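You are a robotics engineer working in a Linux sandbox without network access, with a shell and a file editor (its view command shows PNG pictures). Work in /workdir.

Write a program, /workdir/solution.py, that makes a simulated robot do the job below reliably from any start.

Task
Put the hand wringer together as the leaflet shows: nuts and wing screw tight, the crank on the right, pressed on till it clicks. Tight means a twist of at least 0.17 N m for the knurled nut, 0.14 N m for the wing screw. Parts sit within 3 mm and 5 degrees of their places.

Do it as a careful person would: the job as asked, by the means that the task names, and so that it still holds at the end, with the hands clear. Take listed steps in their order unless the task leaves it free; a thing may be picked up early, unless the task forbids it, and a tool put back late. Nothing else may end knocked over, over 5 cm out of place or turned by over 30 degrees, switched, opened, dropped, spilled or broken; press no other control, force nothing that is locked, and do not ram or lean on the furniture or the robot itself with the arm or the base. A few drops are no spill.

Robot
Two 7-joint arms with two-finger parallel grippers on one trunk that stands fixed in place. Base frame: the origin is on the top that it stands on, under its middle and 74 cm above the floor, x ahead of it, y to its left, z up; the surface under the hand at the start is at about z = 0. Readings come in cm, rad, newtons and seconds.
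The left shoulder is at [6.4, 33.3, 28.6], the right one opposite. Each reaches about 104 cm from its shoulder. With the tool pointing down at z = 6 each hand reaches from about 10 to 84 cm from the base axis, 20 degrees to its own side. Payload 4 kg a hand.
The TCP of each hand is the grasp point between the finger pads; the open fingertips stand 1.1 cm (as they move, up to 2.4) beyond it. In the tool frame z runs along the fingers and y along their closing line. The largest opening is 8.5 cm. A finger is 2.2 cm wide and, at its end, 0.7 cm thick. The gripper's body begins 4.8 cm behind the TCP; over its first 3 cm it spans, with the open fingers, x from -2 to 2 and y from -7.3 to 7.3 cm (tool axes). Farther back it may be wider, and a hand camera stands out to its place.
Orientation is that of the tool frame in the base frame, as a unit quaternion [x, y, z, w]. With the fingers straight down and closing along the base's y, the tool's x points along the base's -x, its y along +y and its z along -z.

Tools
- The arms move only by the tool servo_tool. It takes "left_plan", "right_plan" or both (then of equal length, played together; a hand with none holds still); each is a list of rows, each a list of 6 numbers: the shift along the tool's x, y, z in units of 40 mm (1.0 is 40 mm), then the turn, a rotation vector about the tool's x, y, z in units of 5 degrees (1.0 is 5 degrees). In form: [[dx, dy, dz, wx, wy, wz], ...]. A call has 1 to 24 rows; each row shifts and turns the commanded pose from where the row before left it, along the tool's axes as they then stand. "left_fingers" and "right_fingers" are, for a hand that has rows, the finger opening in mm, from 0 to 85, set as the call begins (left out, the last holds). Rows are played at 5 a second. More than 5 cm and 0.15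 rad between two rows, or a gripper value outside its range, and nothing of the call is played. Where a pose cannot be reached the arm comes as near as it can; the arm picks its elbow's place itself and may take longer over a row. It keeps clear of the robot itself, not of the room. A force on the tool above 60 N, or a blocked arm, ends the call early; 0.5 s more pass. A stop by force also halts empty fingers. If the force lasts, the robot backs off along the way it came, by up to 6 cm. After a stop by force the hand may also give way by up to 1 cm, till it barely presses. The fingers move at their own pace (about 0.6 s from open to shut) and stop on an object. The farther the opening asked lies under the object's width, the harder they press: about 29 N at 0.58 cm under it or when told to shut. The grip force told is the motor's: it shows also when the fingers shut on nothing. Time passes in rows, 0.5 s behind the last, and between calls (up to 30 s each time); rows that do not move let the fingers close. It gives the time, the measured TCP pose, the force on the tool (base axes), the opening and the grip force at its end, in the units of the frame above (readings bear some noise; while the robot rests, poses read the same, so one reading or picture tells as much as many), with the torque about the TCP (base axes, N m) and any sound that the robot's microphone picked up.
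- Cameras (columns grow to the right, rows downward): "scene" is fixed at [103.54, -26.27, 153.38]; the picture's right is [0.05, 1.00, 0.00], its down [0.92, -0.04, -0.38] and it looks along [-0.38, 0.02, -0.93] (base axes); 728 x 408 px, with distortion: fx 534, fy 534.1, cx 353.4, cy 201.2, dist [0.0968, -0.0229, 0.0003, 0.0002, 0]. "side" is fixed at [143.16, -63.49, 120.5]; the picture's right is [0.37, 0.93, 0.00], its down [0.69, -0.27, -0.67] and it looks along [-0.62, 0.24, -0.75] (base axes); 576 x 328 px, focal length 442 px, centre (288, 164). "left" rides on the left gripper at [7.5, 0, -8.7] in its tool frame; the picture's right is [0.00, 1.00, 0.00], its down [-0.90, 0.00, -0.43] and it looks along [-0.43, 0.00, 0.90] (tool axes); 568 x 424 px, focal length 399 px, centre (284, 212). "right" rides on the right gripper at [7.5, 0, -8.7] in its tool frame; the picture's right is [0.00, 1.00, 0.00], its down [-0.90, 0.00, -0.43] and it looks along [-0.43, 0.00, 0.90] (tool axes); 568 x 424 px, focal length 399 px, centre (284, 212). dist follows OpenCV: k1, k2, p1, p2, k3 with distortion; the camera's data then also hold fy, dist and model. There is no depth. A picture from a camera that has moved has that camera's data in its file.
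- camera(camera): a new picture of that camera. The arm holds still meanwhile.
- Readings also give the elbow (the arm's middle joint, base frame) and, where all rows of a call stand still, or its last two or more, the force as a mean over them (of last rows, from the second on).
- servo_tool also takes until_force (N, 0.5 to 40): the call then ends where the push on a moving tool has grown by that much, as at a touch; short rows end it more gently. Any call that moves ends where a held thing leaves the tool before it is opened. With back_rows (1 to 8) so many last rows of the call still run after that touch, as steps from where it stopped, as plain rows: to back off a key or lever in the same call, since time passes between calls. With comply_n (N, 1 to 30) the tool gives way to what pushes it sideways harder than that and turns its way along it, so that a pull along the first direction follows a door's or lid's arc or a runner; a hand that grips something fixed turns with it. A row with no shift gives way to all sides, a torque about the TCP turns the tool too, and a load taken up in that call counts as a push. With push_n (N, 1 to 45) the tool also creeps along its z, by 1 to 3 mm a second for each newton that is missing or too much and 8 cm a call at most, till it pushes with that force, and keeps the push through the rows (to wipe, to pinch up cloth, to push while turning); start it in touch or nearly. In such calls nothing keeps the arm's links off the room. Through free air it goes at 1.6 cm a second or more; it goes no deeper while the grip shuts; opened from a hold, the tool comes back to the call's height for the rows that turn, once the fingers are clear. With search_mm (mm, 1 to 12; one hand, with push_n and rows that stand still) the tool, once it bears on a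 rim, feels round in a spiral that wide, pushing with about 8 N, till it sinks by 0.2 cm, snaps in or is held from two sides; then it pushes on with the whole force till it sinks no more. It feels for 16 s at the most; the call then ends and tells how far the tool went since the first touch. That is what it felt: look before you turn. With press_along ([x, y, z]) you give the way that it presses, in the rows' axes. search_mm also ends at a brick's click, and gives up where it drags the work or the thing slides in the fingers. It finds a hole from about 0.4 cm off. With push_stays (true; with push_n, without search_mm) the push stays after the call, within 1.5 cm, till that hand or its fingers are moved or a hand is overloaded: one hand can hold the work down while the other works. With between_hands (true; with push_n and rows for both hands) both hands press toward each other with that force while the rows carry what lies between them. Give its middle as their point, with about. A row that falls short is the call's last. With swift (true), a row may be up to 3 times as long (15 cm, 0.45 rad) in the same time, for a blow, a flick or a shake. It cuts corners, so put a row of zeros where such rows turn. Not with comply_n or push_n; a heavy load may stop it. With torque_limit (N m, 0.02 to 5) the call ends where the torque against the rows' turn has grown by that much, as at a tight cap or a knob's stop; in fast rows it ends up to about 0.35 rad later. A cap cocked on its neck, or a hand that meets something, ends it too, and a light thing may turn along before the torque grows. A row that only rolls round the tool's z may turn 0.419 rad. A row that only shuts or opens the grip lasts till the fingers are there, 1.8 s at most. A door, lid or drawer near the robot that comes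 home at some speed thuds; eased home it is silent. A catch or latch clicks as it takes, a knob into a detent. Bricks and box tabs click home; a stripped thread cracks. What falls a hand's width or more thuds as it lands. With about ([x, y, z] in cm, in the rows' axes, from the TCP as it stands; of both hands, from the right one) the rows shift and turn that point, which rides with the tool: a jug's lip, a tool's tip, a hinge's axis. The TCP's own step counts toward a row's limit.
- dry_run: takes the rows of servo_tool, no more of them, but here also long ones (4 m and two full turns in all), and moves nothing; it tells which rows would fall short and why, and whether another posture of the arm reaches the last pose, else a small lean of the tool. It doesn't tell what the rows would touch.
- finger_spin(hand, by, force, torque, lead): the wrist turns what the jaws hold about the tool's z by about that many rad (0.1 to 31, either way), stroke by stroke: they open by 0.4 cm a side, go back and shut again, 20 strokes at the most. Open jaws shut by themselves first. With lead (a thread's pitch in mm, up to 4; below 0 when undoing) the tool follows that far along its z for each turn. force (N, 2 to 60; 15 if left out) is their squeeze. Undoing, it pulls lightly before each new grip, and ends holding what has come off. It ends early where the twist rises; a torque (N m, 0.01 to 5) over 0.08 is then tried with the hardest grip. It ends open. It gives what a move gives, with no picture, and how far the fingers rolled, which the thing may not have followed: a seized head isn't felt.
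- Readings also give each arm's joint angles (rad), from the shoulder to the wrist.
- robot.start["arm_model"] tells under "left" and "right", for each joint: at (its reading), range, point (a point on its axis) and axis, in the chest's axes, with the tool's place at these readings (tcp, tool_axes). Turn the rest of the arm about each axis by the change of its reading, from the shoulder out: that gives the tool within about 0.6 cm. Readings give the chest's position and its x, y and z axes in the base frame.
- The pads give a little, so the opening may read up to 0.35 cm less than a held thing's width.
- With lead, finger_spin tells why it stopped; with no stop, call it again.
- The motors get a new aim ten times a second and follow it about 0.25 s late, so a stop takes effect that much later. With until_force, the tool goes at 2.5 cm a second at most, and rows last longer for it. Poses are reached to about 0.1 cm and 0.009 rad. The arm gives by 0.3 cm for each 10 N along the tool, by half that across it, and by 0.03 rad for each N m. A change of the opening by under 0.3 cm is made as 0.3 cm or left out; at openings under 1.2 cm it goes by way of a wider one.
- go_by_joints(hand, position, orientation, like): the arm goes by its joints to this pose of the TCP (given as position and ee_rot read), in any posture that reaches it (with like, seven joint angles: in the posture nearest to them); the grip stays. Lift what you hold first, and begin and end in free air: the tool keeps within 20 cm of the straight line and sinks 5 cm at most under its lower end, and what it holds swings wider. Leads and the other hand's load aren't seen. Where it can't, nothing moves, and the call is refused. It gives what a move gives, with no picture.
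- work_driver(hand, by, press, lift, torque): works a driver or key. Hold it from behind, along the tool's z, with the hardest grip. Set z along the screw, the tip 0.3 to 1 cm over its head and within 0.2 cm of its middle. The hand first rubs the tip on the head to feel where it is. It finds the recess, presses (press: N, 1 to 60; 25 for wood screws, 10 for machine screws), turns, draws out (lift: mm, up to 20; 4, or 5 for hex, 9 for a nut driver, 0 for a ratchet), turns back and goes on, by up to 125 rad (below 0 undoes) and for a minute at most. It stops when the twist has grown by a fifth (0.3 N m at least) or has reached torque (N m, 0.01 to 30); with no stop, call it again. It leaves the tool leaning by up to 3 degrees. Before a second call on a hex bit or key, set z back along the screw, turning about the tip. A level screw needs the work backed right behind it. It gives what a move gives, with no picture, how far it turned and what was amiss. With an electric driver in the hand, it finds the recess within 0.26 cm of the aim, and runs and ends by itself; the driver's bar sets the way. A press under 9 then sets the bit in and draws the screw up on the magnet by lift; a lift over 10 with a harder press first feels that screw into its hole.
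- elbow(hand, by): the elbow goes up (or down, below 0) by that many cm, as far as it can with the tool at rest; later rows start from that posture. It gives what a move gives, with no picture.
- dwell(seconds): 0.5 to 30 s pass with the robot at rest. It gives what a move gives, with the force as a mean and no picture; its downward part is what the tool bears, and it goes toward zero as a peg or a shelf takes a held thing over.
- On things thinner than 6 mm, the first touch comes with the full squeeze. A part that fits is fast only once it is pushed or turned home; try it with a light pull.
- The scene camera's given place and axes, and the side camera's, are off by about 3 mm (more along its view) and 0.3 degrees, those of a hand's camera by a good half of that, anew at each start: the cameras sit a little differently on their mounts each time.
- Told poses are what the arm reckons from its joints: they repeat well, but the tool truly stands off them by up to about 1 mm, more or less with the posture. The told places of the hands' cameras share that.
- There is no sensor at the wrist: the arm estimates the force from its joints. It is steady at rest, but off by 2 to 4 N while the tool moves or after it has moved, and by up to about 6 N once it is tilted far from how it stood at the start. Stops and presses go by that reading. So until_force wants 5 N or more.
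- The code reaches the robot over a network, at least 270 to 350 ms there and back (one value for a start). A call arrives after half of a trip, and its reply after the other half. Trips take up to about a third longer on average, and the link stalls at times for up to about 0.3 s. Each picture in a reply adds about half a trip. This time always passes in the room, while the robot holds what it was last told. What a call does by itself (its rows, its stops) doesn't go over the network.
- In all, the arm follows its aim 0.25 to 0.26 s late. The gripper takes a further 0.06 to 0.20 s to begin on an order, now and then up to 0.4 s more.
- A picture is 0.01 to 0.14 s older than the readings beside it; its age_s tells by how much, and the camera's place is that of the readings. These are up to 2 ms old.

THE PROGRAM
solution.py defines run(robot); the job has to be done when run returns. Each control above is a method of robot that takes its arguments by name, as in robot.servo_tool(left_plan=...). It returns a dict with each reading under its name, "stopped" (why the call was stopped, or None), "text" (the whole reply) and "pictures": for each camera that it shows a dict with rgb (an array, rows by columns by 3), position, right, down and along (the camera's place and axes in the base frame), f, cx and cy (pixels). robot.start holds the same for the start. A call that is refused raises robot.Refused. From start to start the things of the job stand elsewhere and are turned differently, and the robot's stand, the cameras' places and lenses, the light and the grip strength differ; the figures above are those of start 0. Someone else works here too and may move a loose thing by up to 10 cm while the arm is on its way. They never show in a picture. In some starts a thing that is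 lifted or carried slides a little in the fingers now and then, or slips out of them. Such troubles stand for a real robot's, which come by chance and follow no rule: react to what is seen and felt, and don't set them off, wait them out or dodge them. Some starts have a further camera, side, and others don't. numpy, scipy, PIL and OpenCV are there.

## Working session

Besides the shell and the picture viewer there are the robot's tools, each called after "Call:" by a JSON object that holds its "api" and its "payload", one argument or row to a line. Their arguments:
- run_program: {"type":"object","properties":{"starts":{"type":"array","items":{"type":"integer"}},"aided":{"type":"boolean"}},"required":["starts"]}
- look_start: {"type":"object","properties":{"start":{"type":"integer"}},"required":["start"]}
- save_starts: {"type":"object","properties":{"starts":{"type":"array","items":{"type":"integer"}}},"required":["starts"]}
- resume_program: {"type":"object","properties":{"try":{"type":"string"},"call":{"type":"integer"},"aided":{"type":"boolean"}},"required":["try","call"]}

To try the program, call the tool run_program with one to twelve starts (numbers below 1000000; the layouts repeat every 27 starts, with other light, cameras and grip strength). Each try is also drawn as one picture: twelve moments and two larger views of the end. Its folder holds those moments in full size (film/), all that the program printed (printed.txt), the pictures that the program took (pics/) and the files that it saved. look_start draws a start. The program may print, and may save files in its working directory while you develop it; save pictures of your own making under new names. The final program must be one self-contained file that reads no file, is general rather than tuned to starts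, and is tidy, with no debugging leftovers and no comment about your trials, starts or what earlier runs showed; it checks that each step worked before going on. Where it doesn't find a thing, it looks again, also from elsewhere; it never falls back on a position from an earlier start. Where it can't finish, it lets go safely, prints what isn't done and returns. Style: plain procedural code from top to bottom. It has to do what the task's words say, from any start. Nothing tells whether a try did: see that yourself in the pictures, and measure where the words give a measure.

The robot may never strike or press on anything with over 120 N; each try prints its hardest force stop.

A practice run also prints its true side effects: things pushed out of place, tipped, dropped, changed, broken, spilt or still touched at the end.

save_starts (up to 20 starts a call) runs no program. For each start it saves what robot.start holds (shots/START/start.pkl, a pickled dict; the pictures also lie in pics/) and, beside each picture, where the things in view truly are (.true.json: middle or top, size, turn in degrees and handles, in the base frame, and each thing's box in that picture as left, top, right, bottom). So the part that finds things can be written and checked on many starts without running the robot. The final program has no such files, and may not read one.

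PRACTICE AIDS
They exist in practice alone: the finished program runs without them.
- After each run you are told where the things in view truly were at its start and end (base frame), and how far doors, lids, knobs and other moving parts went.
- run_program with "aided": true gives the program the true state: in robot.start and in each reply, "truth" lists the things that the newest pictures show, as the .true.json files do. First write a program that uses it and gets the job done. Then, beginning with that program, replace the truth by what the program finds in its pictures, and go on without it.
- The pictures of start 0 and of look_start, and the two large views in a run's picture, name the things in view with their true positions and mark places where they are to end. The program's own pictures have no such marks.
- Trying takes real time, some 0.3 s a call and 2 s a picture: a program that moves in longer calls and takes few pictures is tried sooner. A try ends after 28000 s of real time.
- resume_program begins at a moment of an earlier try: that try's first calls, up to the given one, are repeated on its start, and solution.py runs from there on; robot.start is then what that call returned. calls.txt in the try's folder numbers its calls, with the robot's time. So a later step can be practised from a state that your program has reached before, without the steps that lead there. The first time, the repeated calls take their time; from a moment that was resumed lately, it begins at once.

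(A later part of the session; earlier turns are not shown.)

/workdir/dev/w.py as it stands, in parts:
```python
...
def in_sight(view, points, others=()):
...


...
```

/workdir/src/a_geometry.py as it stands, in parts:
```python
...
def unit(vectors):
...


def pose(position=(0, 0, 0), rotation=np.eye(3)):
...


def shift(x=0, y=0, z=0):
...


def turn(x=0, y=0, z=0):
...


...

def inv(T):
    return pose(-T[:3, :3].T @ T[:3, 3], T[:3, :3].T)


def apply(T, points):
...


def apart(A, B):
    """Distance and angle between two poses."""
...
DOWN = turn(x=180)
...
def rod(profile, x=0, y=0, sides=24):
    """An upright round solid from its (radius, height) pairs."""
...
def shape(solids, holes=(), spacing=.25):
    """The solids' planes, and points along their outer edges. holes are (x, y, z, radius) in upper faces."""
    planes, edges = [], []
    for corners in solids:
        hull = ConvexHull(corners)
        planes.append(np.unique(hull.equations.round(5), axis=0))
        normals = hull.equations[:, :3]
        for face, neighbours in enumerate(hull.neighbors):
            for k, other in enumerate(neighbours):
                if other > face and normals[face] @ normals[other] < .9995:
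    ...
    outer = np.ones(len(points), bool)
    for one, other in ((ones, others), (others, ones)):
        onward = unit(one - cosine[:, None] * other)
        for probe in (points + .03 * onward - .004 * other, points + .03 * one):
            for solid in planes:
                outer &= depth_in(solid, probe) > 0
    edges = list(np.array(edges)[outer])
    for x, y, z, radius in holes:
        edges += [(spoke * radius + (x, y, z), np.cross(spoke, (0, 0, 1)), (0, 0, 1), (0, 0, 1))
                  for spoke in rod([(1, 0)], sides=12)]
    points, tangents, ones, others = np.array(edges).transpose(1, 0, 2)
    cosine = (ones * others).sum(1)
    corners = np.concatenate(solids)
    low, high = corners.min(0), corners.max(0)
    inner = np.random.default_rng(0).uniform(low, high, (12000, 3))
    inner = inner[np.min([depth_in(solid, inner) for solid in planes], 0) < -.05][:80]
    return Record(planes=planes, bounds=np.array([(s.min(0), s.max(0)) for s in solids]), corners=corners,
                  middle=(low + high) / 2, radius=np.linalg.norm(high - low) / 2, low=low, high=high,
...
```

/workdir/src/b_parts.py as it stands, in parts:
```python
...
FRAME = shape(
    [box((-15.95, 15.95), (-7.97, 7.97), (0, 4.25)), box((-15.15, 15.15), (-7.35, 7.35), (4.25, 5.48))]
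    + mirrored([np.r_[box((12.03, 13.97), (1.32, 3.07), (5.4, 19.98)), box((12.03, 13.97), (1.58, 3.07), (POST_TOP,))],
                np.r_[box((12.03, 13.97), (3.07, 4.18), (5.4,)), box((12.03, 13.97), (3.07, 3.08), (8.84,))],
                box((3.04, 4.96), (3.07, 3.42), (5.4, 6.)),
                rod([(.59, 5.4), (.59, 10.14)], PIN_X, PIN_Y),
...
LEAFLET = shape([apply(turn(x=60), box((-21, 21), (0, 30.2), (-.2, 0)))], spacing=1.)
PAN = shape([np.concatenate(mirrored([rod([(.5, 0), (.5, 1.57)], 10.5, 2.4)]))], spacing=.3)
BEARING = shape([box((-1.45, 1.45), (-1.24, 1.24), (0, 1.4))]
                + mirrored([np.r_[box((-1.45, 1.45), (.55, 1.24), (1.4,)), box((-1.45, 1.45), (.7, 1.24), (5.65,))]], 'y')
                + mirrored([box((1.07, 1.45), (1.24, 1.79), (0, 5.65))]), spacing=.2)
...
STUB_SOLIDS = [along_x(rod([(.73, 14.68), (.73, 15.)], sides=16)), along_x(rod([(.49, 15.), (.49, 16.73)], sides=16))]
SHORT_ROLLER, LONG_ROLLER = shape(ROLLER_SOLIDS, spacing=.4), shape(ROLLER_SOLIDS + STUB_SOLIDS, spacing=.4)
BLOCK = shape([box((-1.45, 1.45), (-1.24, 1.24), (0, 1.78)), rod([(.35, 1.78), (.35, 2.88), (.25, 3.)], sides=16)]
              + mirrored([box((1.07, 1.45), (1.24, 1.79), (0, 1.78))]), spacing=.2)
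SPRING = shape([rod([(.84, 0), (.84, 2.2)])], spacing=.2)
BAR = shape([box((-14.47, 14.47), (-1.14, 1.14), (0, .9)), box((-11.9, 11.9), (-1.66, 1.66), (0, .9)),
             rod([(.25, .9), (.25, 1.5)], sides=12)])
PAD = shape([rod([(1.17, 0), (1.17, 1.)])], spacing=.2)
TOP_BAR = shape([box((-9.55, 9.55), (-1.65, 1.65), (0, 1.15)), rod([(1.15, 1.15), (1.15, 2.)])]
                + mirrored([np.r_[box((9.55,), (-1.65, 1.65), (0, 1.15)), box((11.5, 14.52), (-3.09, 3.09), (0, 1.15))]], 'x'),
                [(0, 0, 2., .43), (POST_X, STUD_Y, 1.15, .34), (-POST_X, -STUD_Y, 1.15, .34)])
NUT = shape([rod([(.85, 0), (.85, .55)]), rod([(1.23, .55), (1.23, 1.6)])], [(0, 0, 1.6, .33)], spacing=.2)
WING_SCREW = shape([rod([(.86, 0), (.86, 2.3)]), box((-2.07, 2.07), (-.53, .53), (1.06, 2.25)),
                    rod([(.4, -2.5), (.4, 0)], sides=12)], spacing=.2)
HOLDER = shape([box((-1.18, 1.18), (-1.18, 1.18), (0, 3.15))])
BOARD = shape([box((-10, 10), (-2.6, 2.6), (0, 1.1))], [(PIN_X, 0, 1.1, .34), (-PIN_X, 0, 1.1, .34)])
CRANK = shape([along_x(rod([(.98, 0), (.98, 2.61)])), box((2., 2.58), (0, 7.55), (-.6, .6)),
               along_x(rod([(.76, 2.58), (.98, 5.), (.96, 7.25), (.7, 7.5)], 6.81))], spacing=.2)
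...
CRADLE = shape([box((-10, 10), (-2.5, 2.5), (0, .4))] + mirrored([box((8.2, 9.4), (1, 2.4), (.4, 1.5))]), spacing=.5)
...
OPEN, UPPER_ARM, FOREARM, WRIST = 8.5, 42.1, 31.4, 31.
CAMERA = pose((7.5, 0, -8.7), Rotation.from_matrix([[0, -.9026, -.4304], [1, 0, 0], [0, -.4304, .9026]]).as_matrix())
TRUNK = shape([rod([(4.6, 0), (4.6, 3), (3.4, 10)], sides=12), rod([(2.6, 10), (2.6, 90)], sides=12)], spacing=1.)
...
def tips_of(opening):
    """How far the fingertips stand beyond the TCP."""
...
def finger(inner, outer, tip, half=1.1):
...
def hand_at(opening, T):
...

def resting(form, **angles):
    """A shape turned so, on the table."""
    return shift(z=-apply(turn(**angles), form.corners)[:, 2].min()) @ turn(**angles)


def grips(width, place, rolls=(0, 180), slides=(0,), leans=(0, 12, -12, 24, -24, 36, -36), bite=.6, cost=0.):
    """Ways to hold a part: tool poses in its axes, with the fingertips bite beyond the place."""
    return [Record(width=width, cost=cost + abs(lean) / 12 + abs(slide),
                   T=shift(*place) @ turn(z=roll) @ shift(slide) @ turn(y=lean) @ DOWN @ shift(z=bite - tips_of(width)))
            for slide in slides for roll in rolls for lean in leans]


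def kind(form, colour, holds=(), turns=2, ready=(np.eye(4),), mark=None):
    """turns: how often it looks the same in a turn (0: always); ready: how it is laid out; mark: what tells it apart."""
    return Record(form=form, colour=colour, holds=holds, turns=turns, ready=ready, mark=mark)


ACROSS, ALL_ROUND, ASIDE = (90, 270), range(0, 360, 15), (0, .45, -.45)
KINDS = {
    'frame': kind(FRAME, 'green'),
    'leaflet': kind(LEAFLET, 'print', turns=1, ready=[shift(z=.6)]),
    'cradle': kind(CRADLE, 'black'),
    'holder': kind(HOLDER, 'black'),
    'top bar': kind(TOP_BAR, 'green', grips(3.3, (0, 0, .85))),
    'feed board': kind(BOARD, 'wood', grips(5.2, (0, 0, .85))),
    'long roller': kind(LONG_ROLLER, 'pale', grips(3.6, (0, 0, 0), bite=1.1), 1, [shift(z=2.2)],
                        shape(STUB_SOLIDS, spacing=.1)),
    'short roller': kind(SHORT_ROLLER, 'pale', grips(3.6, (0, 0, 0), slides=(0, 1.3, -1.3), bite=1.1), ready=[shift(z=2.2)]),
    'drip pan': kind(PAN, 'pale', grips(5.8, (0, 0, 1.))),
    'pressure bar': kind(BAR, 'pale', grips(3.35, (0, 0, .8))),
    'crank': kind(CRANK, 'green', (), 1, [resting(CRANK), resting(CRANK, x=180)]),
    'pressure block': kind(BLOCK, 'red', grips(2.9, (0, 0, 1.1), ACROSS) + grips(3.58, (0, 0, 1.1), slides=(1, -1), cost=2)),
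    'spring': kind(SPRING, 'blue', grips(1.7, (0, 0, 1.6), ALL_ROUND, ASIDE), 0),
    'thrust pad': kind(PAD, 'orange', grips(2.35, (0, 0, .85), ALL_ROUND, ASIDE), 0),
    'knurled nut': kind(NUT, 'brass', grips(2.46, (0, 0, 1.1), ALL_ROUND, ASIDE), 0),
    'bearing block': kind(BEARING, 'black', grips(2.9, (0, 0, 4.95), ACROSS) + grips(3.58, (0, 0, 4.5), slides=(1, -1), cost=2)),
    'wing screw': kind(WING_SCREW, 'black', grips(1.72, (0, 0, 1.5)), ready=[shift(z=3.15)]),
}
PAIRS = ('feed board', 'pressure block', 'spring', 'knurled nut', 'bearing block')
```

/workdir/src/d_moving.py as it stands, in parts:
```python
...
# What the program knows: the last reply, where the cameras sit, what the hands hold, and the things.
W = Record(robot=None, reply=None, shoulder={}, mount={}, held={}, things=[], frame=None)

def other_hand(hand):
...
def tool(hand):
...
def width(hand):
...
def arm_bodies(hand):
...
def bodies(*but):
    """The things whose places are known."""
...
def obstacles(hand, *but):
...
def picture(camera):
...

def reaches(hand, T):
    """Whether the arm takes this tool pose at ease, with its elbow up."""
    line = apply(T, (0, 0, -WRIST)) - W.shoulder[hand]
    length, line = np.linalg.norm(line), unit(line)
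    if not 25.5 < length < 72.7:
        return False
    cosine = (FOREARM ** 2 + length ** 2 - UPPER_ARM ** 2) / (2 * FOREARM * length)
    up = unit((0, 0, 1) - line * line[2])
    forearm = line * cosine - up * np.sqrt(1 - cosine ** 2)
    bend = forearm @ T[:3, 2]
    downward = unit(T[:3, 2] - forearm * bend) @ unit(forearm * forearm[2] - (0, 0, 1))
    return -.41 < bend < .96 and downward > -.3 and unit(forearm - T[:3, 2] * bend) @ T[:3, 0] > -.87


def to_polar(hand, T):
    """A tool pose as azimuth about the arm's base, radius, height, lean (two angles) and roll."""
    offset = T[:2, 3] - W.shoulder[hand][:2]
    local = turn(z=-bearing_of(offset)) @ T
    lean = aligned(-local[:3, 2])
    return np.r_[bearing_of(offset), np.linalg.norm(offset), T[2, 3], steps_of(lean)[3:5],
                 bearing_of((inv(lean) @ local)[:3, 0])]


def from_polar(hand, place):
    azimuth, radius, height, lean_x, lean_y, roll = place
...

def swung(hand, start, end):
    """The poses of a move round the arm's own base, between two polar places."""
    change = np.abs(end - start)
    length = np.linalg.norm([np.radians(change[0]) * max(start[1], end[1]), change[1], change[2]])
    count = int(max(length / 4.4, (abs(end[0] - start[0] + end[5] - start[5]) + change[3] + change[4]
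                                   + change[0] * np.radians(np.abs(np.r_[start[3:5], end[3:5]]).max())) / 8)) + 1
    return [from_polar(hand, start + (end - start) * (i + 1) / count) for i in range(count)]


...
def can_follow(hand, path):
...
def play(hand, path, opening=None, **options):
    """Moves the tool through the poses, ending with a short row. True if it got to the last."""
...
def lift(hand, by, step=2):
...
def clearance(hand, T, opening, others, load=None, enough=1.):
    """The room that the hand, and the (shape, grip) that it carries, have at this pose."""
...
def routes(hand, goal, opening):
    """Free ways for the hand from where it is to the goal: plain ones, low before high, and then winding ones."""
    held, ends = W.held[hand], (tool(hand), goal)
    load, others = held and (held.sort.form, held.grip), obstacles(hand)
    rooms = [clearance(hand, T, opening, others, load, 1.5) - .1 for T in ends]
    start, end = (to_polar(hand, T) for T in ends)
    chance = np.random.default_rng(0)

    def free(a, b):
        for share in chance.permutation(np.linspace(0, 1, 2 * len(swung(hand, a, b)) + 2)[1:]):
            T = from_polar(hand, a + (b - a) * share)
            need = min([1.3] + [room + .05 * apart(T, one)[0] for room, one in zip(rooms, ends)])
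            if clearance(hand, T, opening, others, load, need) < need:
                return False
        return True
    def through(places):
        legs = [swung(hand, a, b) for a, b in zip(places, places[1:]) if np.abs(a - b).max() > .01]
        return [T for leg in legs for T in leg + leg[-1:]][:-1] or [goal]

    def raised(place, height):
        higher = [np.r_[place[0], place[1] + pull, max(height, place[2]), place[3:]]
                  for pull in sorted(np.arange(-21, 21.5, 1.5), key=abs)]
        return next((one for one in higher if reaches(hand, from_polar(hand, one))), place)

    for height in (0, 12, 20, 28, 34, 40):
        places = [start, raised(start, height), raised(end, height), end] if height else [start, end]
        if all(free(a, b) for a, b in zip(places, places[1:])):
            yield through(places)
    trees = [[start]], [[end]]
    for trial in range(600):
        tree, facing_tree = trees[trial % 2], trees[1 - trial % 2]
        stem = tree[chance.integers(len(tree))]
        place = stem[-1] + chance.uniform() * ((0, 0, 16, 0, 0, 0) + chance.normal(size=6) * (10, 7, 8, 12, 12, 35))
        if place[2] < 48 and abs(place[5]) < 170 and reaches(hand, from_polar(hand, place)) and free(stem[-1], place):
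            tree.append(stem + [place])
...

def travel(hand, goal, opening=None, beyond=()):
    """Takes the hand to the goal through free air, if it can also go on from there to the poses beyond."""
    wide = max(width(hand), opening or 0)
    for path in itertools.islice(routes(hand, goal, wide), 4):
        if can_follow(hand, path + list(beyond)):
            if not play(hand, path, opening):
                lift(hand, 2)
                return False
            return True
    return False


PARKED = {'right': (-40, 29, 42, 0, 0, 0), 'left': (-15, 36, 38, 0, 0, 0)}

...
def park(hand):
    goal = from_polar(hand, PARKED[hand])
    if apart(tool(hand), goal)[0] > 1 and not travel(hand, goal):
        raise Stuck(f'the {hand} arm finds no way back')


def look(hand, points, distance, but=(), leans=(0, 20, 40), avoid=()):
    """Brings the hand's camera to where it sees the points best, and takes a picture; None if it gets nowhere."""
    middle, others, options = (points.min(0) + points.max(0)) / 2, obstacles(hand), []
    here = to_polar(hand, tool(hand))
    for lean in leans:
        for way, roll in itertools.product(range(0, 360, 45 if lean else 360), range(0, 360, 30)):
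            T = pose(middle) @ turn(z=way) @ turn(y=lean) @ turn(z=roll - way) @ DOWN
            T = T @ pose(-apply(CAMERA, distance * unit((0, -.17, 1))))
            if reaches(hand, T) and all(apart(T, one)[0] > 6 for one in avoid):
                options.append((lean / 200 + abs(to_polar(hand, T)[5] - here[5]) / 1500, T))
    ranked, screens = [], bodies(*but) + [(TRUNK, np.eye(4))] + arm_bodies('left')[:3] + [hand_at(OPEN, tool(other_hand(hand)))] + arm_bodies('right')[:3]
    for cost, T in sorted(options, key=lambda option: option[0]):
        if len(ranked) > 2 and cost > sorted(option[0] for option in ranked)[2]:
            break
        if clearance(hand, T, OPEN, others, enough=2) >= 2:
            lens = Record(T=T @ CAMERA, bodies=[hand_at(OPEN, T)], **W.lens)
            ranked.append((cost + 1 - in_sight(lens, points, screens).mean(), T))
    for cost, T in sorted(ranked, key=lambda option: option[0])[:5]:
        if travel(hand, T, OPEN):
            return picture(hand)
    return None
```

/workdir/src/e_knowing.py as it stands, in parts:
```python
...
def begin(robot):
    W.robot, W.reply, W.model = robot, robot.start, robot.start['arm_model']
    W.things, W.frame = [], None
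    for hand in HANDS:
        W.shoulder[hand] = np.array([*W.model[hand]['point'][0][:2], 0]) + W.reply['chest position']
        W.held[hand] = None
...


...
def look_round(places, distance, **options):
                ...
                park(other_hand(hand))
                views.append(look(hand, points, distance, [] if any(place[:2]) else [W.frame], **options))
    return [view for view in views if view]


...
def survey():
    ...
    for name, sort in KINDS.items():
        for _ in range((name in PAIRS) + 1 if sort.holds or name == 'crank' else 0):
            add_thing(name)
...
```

```bash
cd /workdir && mkdir -p dev/old && cp -r src dev/old/src_015 && python3 - <<'E'
import re
def sub(path, old, new):
    s = open(path).read(); assert s.count(old) == 1, (path, old, s.count(old)); open(path, 'w').write(s.replace(old, new))
A, B, D = 'src/a_geometry.py', 'src/b_parts.py', 'src/d_moving.py'
sub(A, "holes are (x, y, z, radius) in upper faces.", "holes: (x, y, z, radius), underneath if z is 0.")
sub(A, """        edges += [(spoke * radius + (x, y, z), np.cross(spoke, (0, 0, 1)), (0, 0, 1), (0, 0, 1))
                  for spoke in rod([(1, 0)], sides=12)]""",
"""        face = (0, 0, 1 if z else -1)
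        edges += [(spoke * radius + (x, y, z), np.cross(spoke, face), face, face) for spoke in rod([(1, 0)], sides=12)]""")
sub(A, """def inv(T):""", """def dot(a, b):
    return (a * b).sum(-1, keepdims=True)


def inv(T):""")
sub(B, "SPRING = shape([rod([(.84, 0), (.84, 2.2)])], spacing=.2)",
       "SPRING = shape([rod([(.72, 0), (.82, .2), (.82, 2.), (.72, 2.2)])], [(0, 0, 0, .58), (0, 0, 2.2, .58)], spacing=.2)")
sub(B, "PAD = shape([rod([(1.17, 0), (1.17, 1.)])], spacing=.2)",
       "PAD = shape([rod([(1.18, 0), (1.18, .9), (1.06, 1.)])], [(0, 0, 0, .3)], spacing=.2)")
sub(B, "NUT = shape([rod([(.85, 0), (.85, .55)]), rod([(1.23, .55), (1.23, 1.6)])], [(0, 0, 1.6, .33)], spacing=.2)",
       "NUT = shape([rod([(.85, 0), (.85, .5)]), rod([(1.14, .5), (1.23, .59), (1.23, 1.51), (1.14, 1.6)])],\n            [(0, 0, 0, .33), (0, 0, 1.6, .33)], spacing=.2)")
sub(B, "rod([(.4, -2.5), (.4, 0)], sides=12)", "rod([(.4, -2.8), (.4, 0)], sides=12)")
s = open(B).read()
s = s[:s.index("def resting(")] + '''def resting(form, **angles):
    """A shape turned so, on the table."""
    return shift(z=-apply(turn(**angles), form.corners)[:, 2].min()) @ turn(**angles)


def grips(width, place, rolls=(0, 180), slides=(0,), leans=(0, 12, -12, 24, -24, 36, -36), bite=.6, cost=0., axes=np.eye(4)):
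    """Ways to hold a part for its seat: tool poses in its axes, with the fingertips bite beyond the place."""
    return [Record(width=width, cost=cost + abs(lean) / 12 + abs(slide), seats=True,
                   T=shift(*place) @ axes @ turn(z=roll) @ shift(slide) @ turn(y=lean) @ DOWN @ shift(z=bite - tips_of(width)))
            for slide in slides for roll in rolls for lean in leans]


def tipping_grips(form, width, place, rolls=(0, 180)):
    """Ways to hold a part from all round, with the fingertips clear of each side on which it may lie."""
    holds = []
    for roll, lean in itertools.product(rolls, range(-180, 180, 15)):
        corners = apply(turn(z=-roll) @ shift(*-np.array(place)), form.corners)
        T = turn(y=lean) @ DOWN @ shift(z=.6 - tips_of(width))
        tips = apply(T, finger(0, 0, tips_of(width)))
        back = np.where(T[:3, 2] > .45, np.minimum(corners.max(0) - .18 - tips.max(0), 0),
                        np.where(T[:3, 2] < -.45, np.maximum(corners.min(0) + .18 - tips.min(0), 0), 0))
        holds.append(Record(width=width, cost=4., seats=False, T=shift(*place) @ turn(z=roll) @ pose(back) @ T))
    return holds


def kind(form, colour, holds=(), turns=2, ready=(np.eye(4),), sides=({},), mark=None):
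    """turns: how often it looks the same in a turn (0: always); ready: how it is laid out at first;
    sides: how it can be set on the table; mark: what tells it apart."""
    return Record(form=form, colour=colour, holds=holds, turns=turns, ready=ready, mark=mark,
                  rests=[resting(form, **angles) for angles in sides], poses=np.array([hold.T for hold in holds]))


def round_kind(form, colour, width, height):
    holds = grips(width, (0, 0, height), ALL_ROUND, (0, .45, -.45)) + tipping_grips(form, width, form.middle, ALL_ROUND)
    return kind(form, colour, holds, 0, sides=({}, dict(y=90)))


def slide_kind(form, colour, height, aside, middle):
    holds = (grips(2.9, (0, 0, height), ACROSS) + grips(3.58, (0, 0, aside), slides=(1, -1), cost=2)
             + tipping_grips(form, 2.9, (0, 0, middle), ACROSS) + tipping_grips(form, 3.58, (0, 0, middle)))
    return kind(form, colour, holds, sides=({}, dict(x=90), dict(y=90)))


ACROSS, ALL_ROUND = (90, 270), range(0, 360, 15)
KINDS = {
    'frame': kind(FRAME, 'green'),
    'leaflet': kind(LEAFLET, 'print', turns=1, ready=[shift(z=.6)]),
    'cradle': kind(CRADLE, 'black'),
    'holder': kind(HOLDER, 'black'),
    'top bar': kind(TOP_BAR, 'green', grips(3.3, (0, 0, .85))),
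    'feed board': kind(BOARD, 'wood', grips(5.2, (0, 0, .85))),
    'long roller': kind(LONG_ROLLER, 'pale', grips(3.6, (0, 0, 0), bite=1.1), 1, [shift(z=2.2)],
                        mark=shape(STUB_SOLIDS, spacing=.1)),
    'short roller': kind(SHORT_ROLLER, 'pale', grips(3.6, (0, 0, 0), slides=(0, 1.3, -1.3), bite=1.1), ready=[shift(z=2.2)]),
    'drip pan': kind(PAN, 'pale', grips(5.8, (0, 0, 1.))),
    'pressure bar': kind(BAR, 'pale', grips(3.35, (0, 0, .8))),
    'crank': kind(CRANK, 'green', [hold for y in (2.4, 3., 3.6) for hold in grips(
        .58, (2.29, y, 0), leans=(30, 40, 50, -30, -40, -50), bite=.3, cost=y, axes=turn(x=180) @ turn(z=90))],
        1, [resting(CRANK), resting(CRANK, x=180)], (dict(x=180),)),
    'pressure block': slide_kind(BLOCK, 'red', 1.1, 1.1, .9),
    'spring': round_kind(SPRING, 'blue', 1.7, 1.6),
    'thrust pad': round_kind(PAD, 'orange', 2.35, .85),
    'knurled nut': round_kind(NUT, 'brass', 2.46, 1.1),
    'bearing block': slide_kind(BEARING, 'black', 4.95, 4.5, 2.8),
    'wing screw': kind(WING_SCREW, 'black', grips(1.72, (0, 0, 1.5)) + grips(4.14, (0, 0, 1.7), ACROSS, cost=1),
                       ready=[shift(z=3.15)]),
}
PAIRS = ('feed board', 'pressure block', 'spring', 'knurled nut', 'bearing block')
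'''
open(B, 'w').write(s)

sub(D, "W = Record(robot=None, reply=None, shoulder={}, mount={}, held={}, things=[], frame=None)",
       "W = Record(robot=None, reply=None, shoulder={}, mount={}, held={}, missed=[], things=[], frame=None)")
s = open(D).read()
s = s[:s.index("def reaches(")] + '''def reaches(hand, T):
    """Whether the arm takes these tool poses at ease, with its elbow up, and has not missed them before."""
    x, z = T[..., :3, 0], T[..., :3, 2]
    wrist = T[..., :3, 3] - WRIST * z
    line = unit(wrist - W.shoulder[hand])
    length = dot(line, wrist - W.shoulder[hand])
    cosine = np.clip((FOREARM ** 2 + length ** 2 - UPPER_ARM ** 2) / (2 * FOREARM * length), -1, 1)
    forearm = line * cosine - unit((0, 0, 1) - line * line[..., 2:]) * np.sqrt(1 - cosine ** 2)
    bend = dot(forearm, z)
    downward = dot(unit(z - forearm * bend), unit(forearm * forearm[..., 2:] - (0, 0, 1)))
    easy = ((25.5 < length) & (length < 72.7) & (-.41 < bend) & (bend < .96) & (downward > -.3)
            & (dot(unit(forearm - z * bend), x) > -.87) & (dot(wrist[..., :2], wrist[..., :2]) > 10.5 ** 2))[..., 0]
    for which, missed in W.missed:
        if which == hand:
            easy = easy & (np.abs((T - missed) * (1, 1, 1, .05)).max((-2, -1)) > .14)
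    return easy


def twisted(hand, T):
    """How far round the wrist is rolled in these tool poses, from 0 to 1."""
    return (1 - dot(unit(T[..., :2, 3] - W.shoulder[hand][:2]), unit(T[..., :2, 0]))[..., 0]) / 2


''' + s[s.index("def to_polar("):]
open(D, 'w').write(s)
sub(D, "def swung(hand, start, end):", "def swung(hand, start, end, step=4.4):")
sub(D, "count = int(max(length / 4.4,", "count = int(max(length / step,")
sub(D, """    start, end = (to_polar(hand, T) for T in ends)
""", """    if rooms[1] < 0:
        return
    start, end = (to_polar(hand, T) for T in ends)
""")
sub(D, "legs = [swung(hand, a, b) for", "legs = [swung(hand, a, b, 2.8 if held else 4.4) for")
sub(D, """    def raised(place, height):
        higher = [np.r_[place[0], place[1] + pull,""", """    def raised(place, height, wider):
        higher = [np.r_[place[0], place[1] + wider + pull,""")
sub(D, """    for height in (0, 12, 20, 28, 34, 40):
        places = [start, raised(start, height), raised(end, height), end] if height else [start, end]
""", """    rounds = [(height, wider) for height in (1, 10, 13, 16) for wider in (0, 6, 12, 18)] if held else []
    for height, wider in [(0, 0)] + rounds + [(height, 0) for height in (12, 20, 28, 34, 40)]:
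        places = [start, raised(start, height, wider), raised(end, height, wider), end] if height else [start, end]
""")
s = open(D).read()
s = s[:s.index("def travel(")] + '''def travel(hand, goal, opening=None, beyond=()):
    """Takes the hand to the goal through free air, if it can also go on from there to the poses beyond."""
    for path in itertools.islice(routes(hand, goal, max(width(hand), opening or 0)), 3):
        if can_follow(hand, path + list(beyond)):
            if play(hand, path, opening):
                return True
            lift(hand, 2)
            break
    W.missed.append((hand, goal))
    return False


''' + s[s.index("PARKED = "):]
s = s.replace("'left': (-15, 36, 38, 0, 0, 0)", "'left': (-5, 36, 38, 0, 0, 0)")
s = s.replace('''    if apart(tool(hand), goal)[0] > 1 and not travel(hand, goal):
        raise''', '''    if apart(tool(hand), goal)[0] > 1 and not (travel(hand, goal) or lift(hand, 6) and travel(hand, goal)):
        raise''')
s = s[:s.index("def look(")] + '''def look(hand, points, distance, but=(), leans=(0, 20, 40), seen_from=()):
    """Brings the hand's camera to where it sees the points best from a new side. True if it got there."""
    middle, others, far = (points.min(0) + points.max(0)) / 2, obstacles(hand), other_hand(hand)
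    here, options, ranked = to_polar(hand, tool(hand)), [], []
    for lean in leans:
        for way, roll in itertools.product(range(0, 360, 45 if lean else 360), range(0, 360, 30)):
            T = pose(middle) @ turn(z=way) @ turn(y=lean) @ turn(z=roll - way) @ DOWN
            T = T @ pose(-apply(CAMERA, distance * unit((0, -.17, 1))))
            side = unit(apply(T, CAMERA[:3, 3]) - middle)
            if reaches(hand, T) and all(side @ unit(eye - middle) < .87 for eye in seen_from):
                options.append((lean / 200 + abs(to_polar(hand, T)[5] - here[5]) / 1500, T))
    screens = bodies(*but) + [(TRUNK, np.eye(4)), hand_at(width(far), tool(far))] + arm_bodies(far) + arm_bodies(hand)[:3]
    for cost, T in sorted(options, key=lambda option: option[0]):
        if len(ranked) > 2 and cost > sorted(option[0] for option in ranked)[2]:
            break
        if clearance(hand, T, OPEN, others, enough=2) >= 2:
            lens = Record(T=T @ CAMERA, bodies=[hand_at(OPEN, T)], **W.lens)
            ranked.append((cost + 1 - in_sight(lens, points, screens).mean(), T))
    return any(travel(hand, T, OPEN) for _, T in sorted(ranked, key=lambda option: option[0])[:5])

'''
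open(D, 'w').write(s)
sub('src/e_knowing.py', """                views.append(look(hand, points, distance, [] if any(place[:2]) else [W.frame], **options))
    return [view for view in views if view]""", """                if look(hand, points, distance, [] if any(place[:2]) else [W.frame], **options):
                    views.append(picture(hand))
    return views""")
sub('src/e_knowing.py', "if sort.holds or name == 'crank' else 0", "if sort.holds else 0")
sub('src/e_knowing.py', "W.things, W.frame = [], None", "W.things, W.missed, W.frame = [], [], None")
E
git -C /workdir status >/dev/null 2>&1 || echo nogit
```

```text
nogit
```

```bash
cd /workdir && ls && ls src dev && wc -l src/*.py
```

```text
dev
pics
runs
shots
solution.py
src
start0
v
dev:
__pycache__
build.sh
cfg.json
dimfit.py
dv.py
fake.py
fake_more.py
fitfing.py
fitgeo.py
fk.sh
geo.pkl
geo.py
hook.py
kin.py
layouts.pkl
lg.sh
lib.py
map.pkl
mklay.py
models.py
montage.py
old
show.py
t1.py
t2.py
t3.py
t4.py
t5.py
t6.py
t7.py
t8.py
t9.py
truth.py
vis.py
w.py
x_a.py
x_b.py
x_c.py
x_d.py
x_survey.py

src:
a_geometry.py
b_parts.py
c_seeing.py
d_moving.py
e_knowing.py
f_handling.py
z_run.py
  196 src/a_geometry.py
  153 src/b_parts.py
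  216 src/c_seeing.py
  260 src/d_moving.py
  134 src/e_knowing.py
  324 src/f_handling.py
   18 src/z_run.py
 1301 total
```

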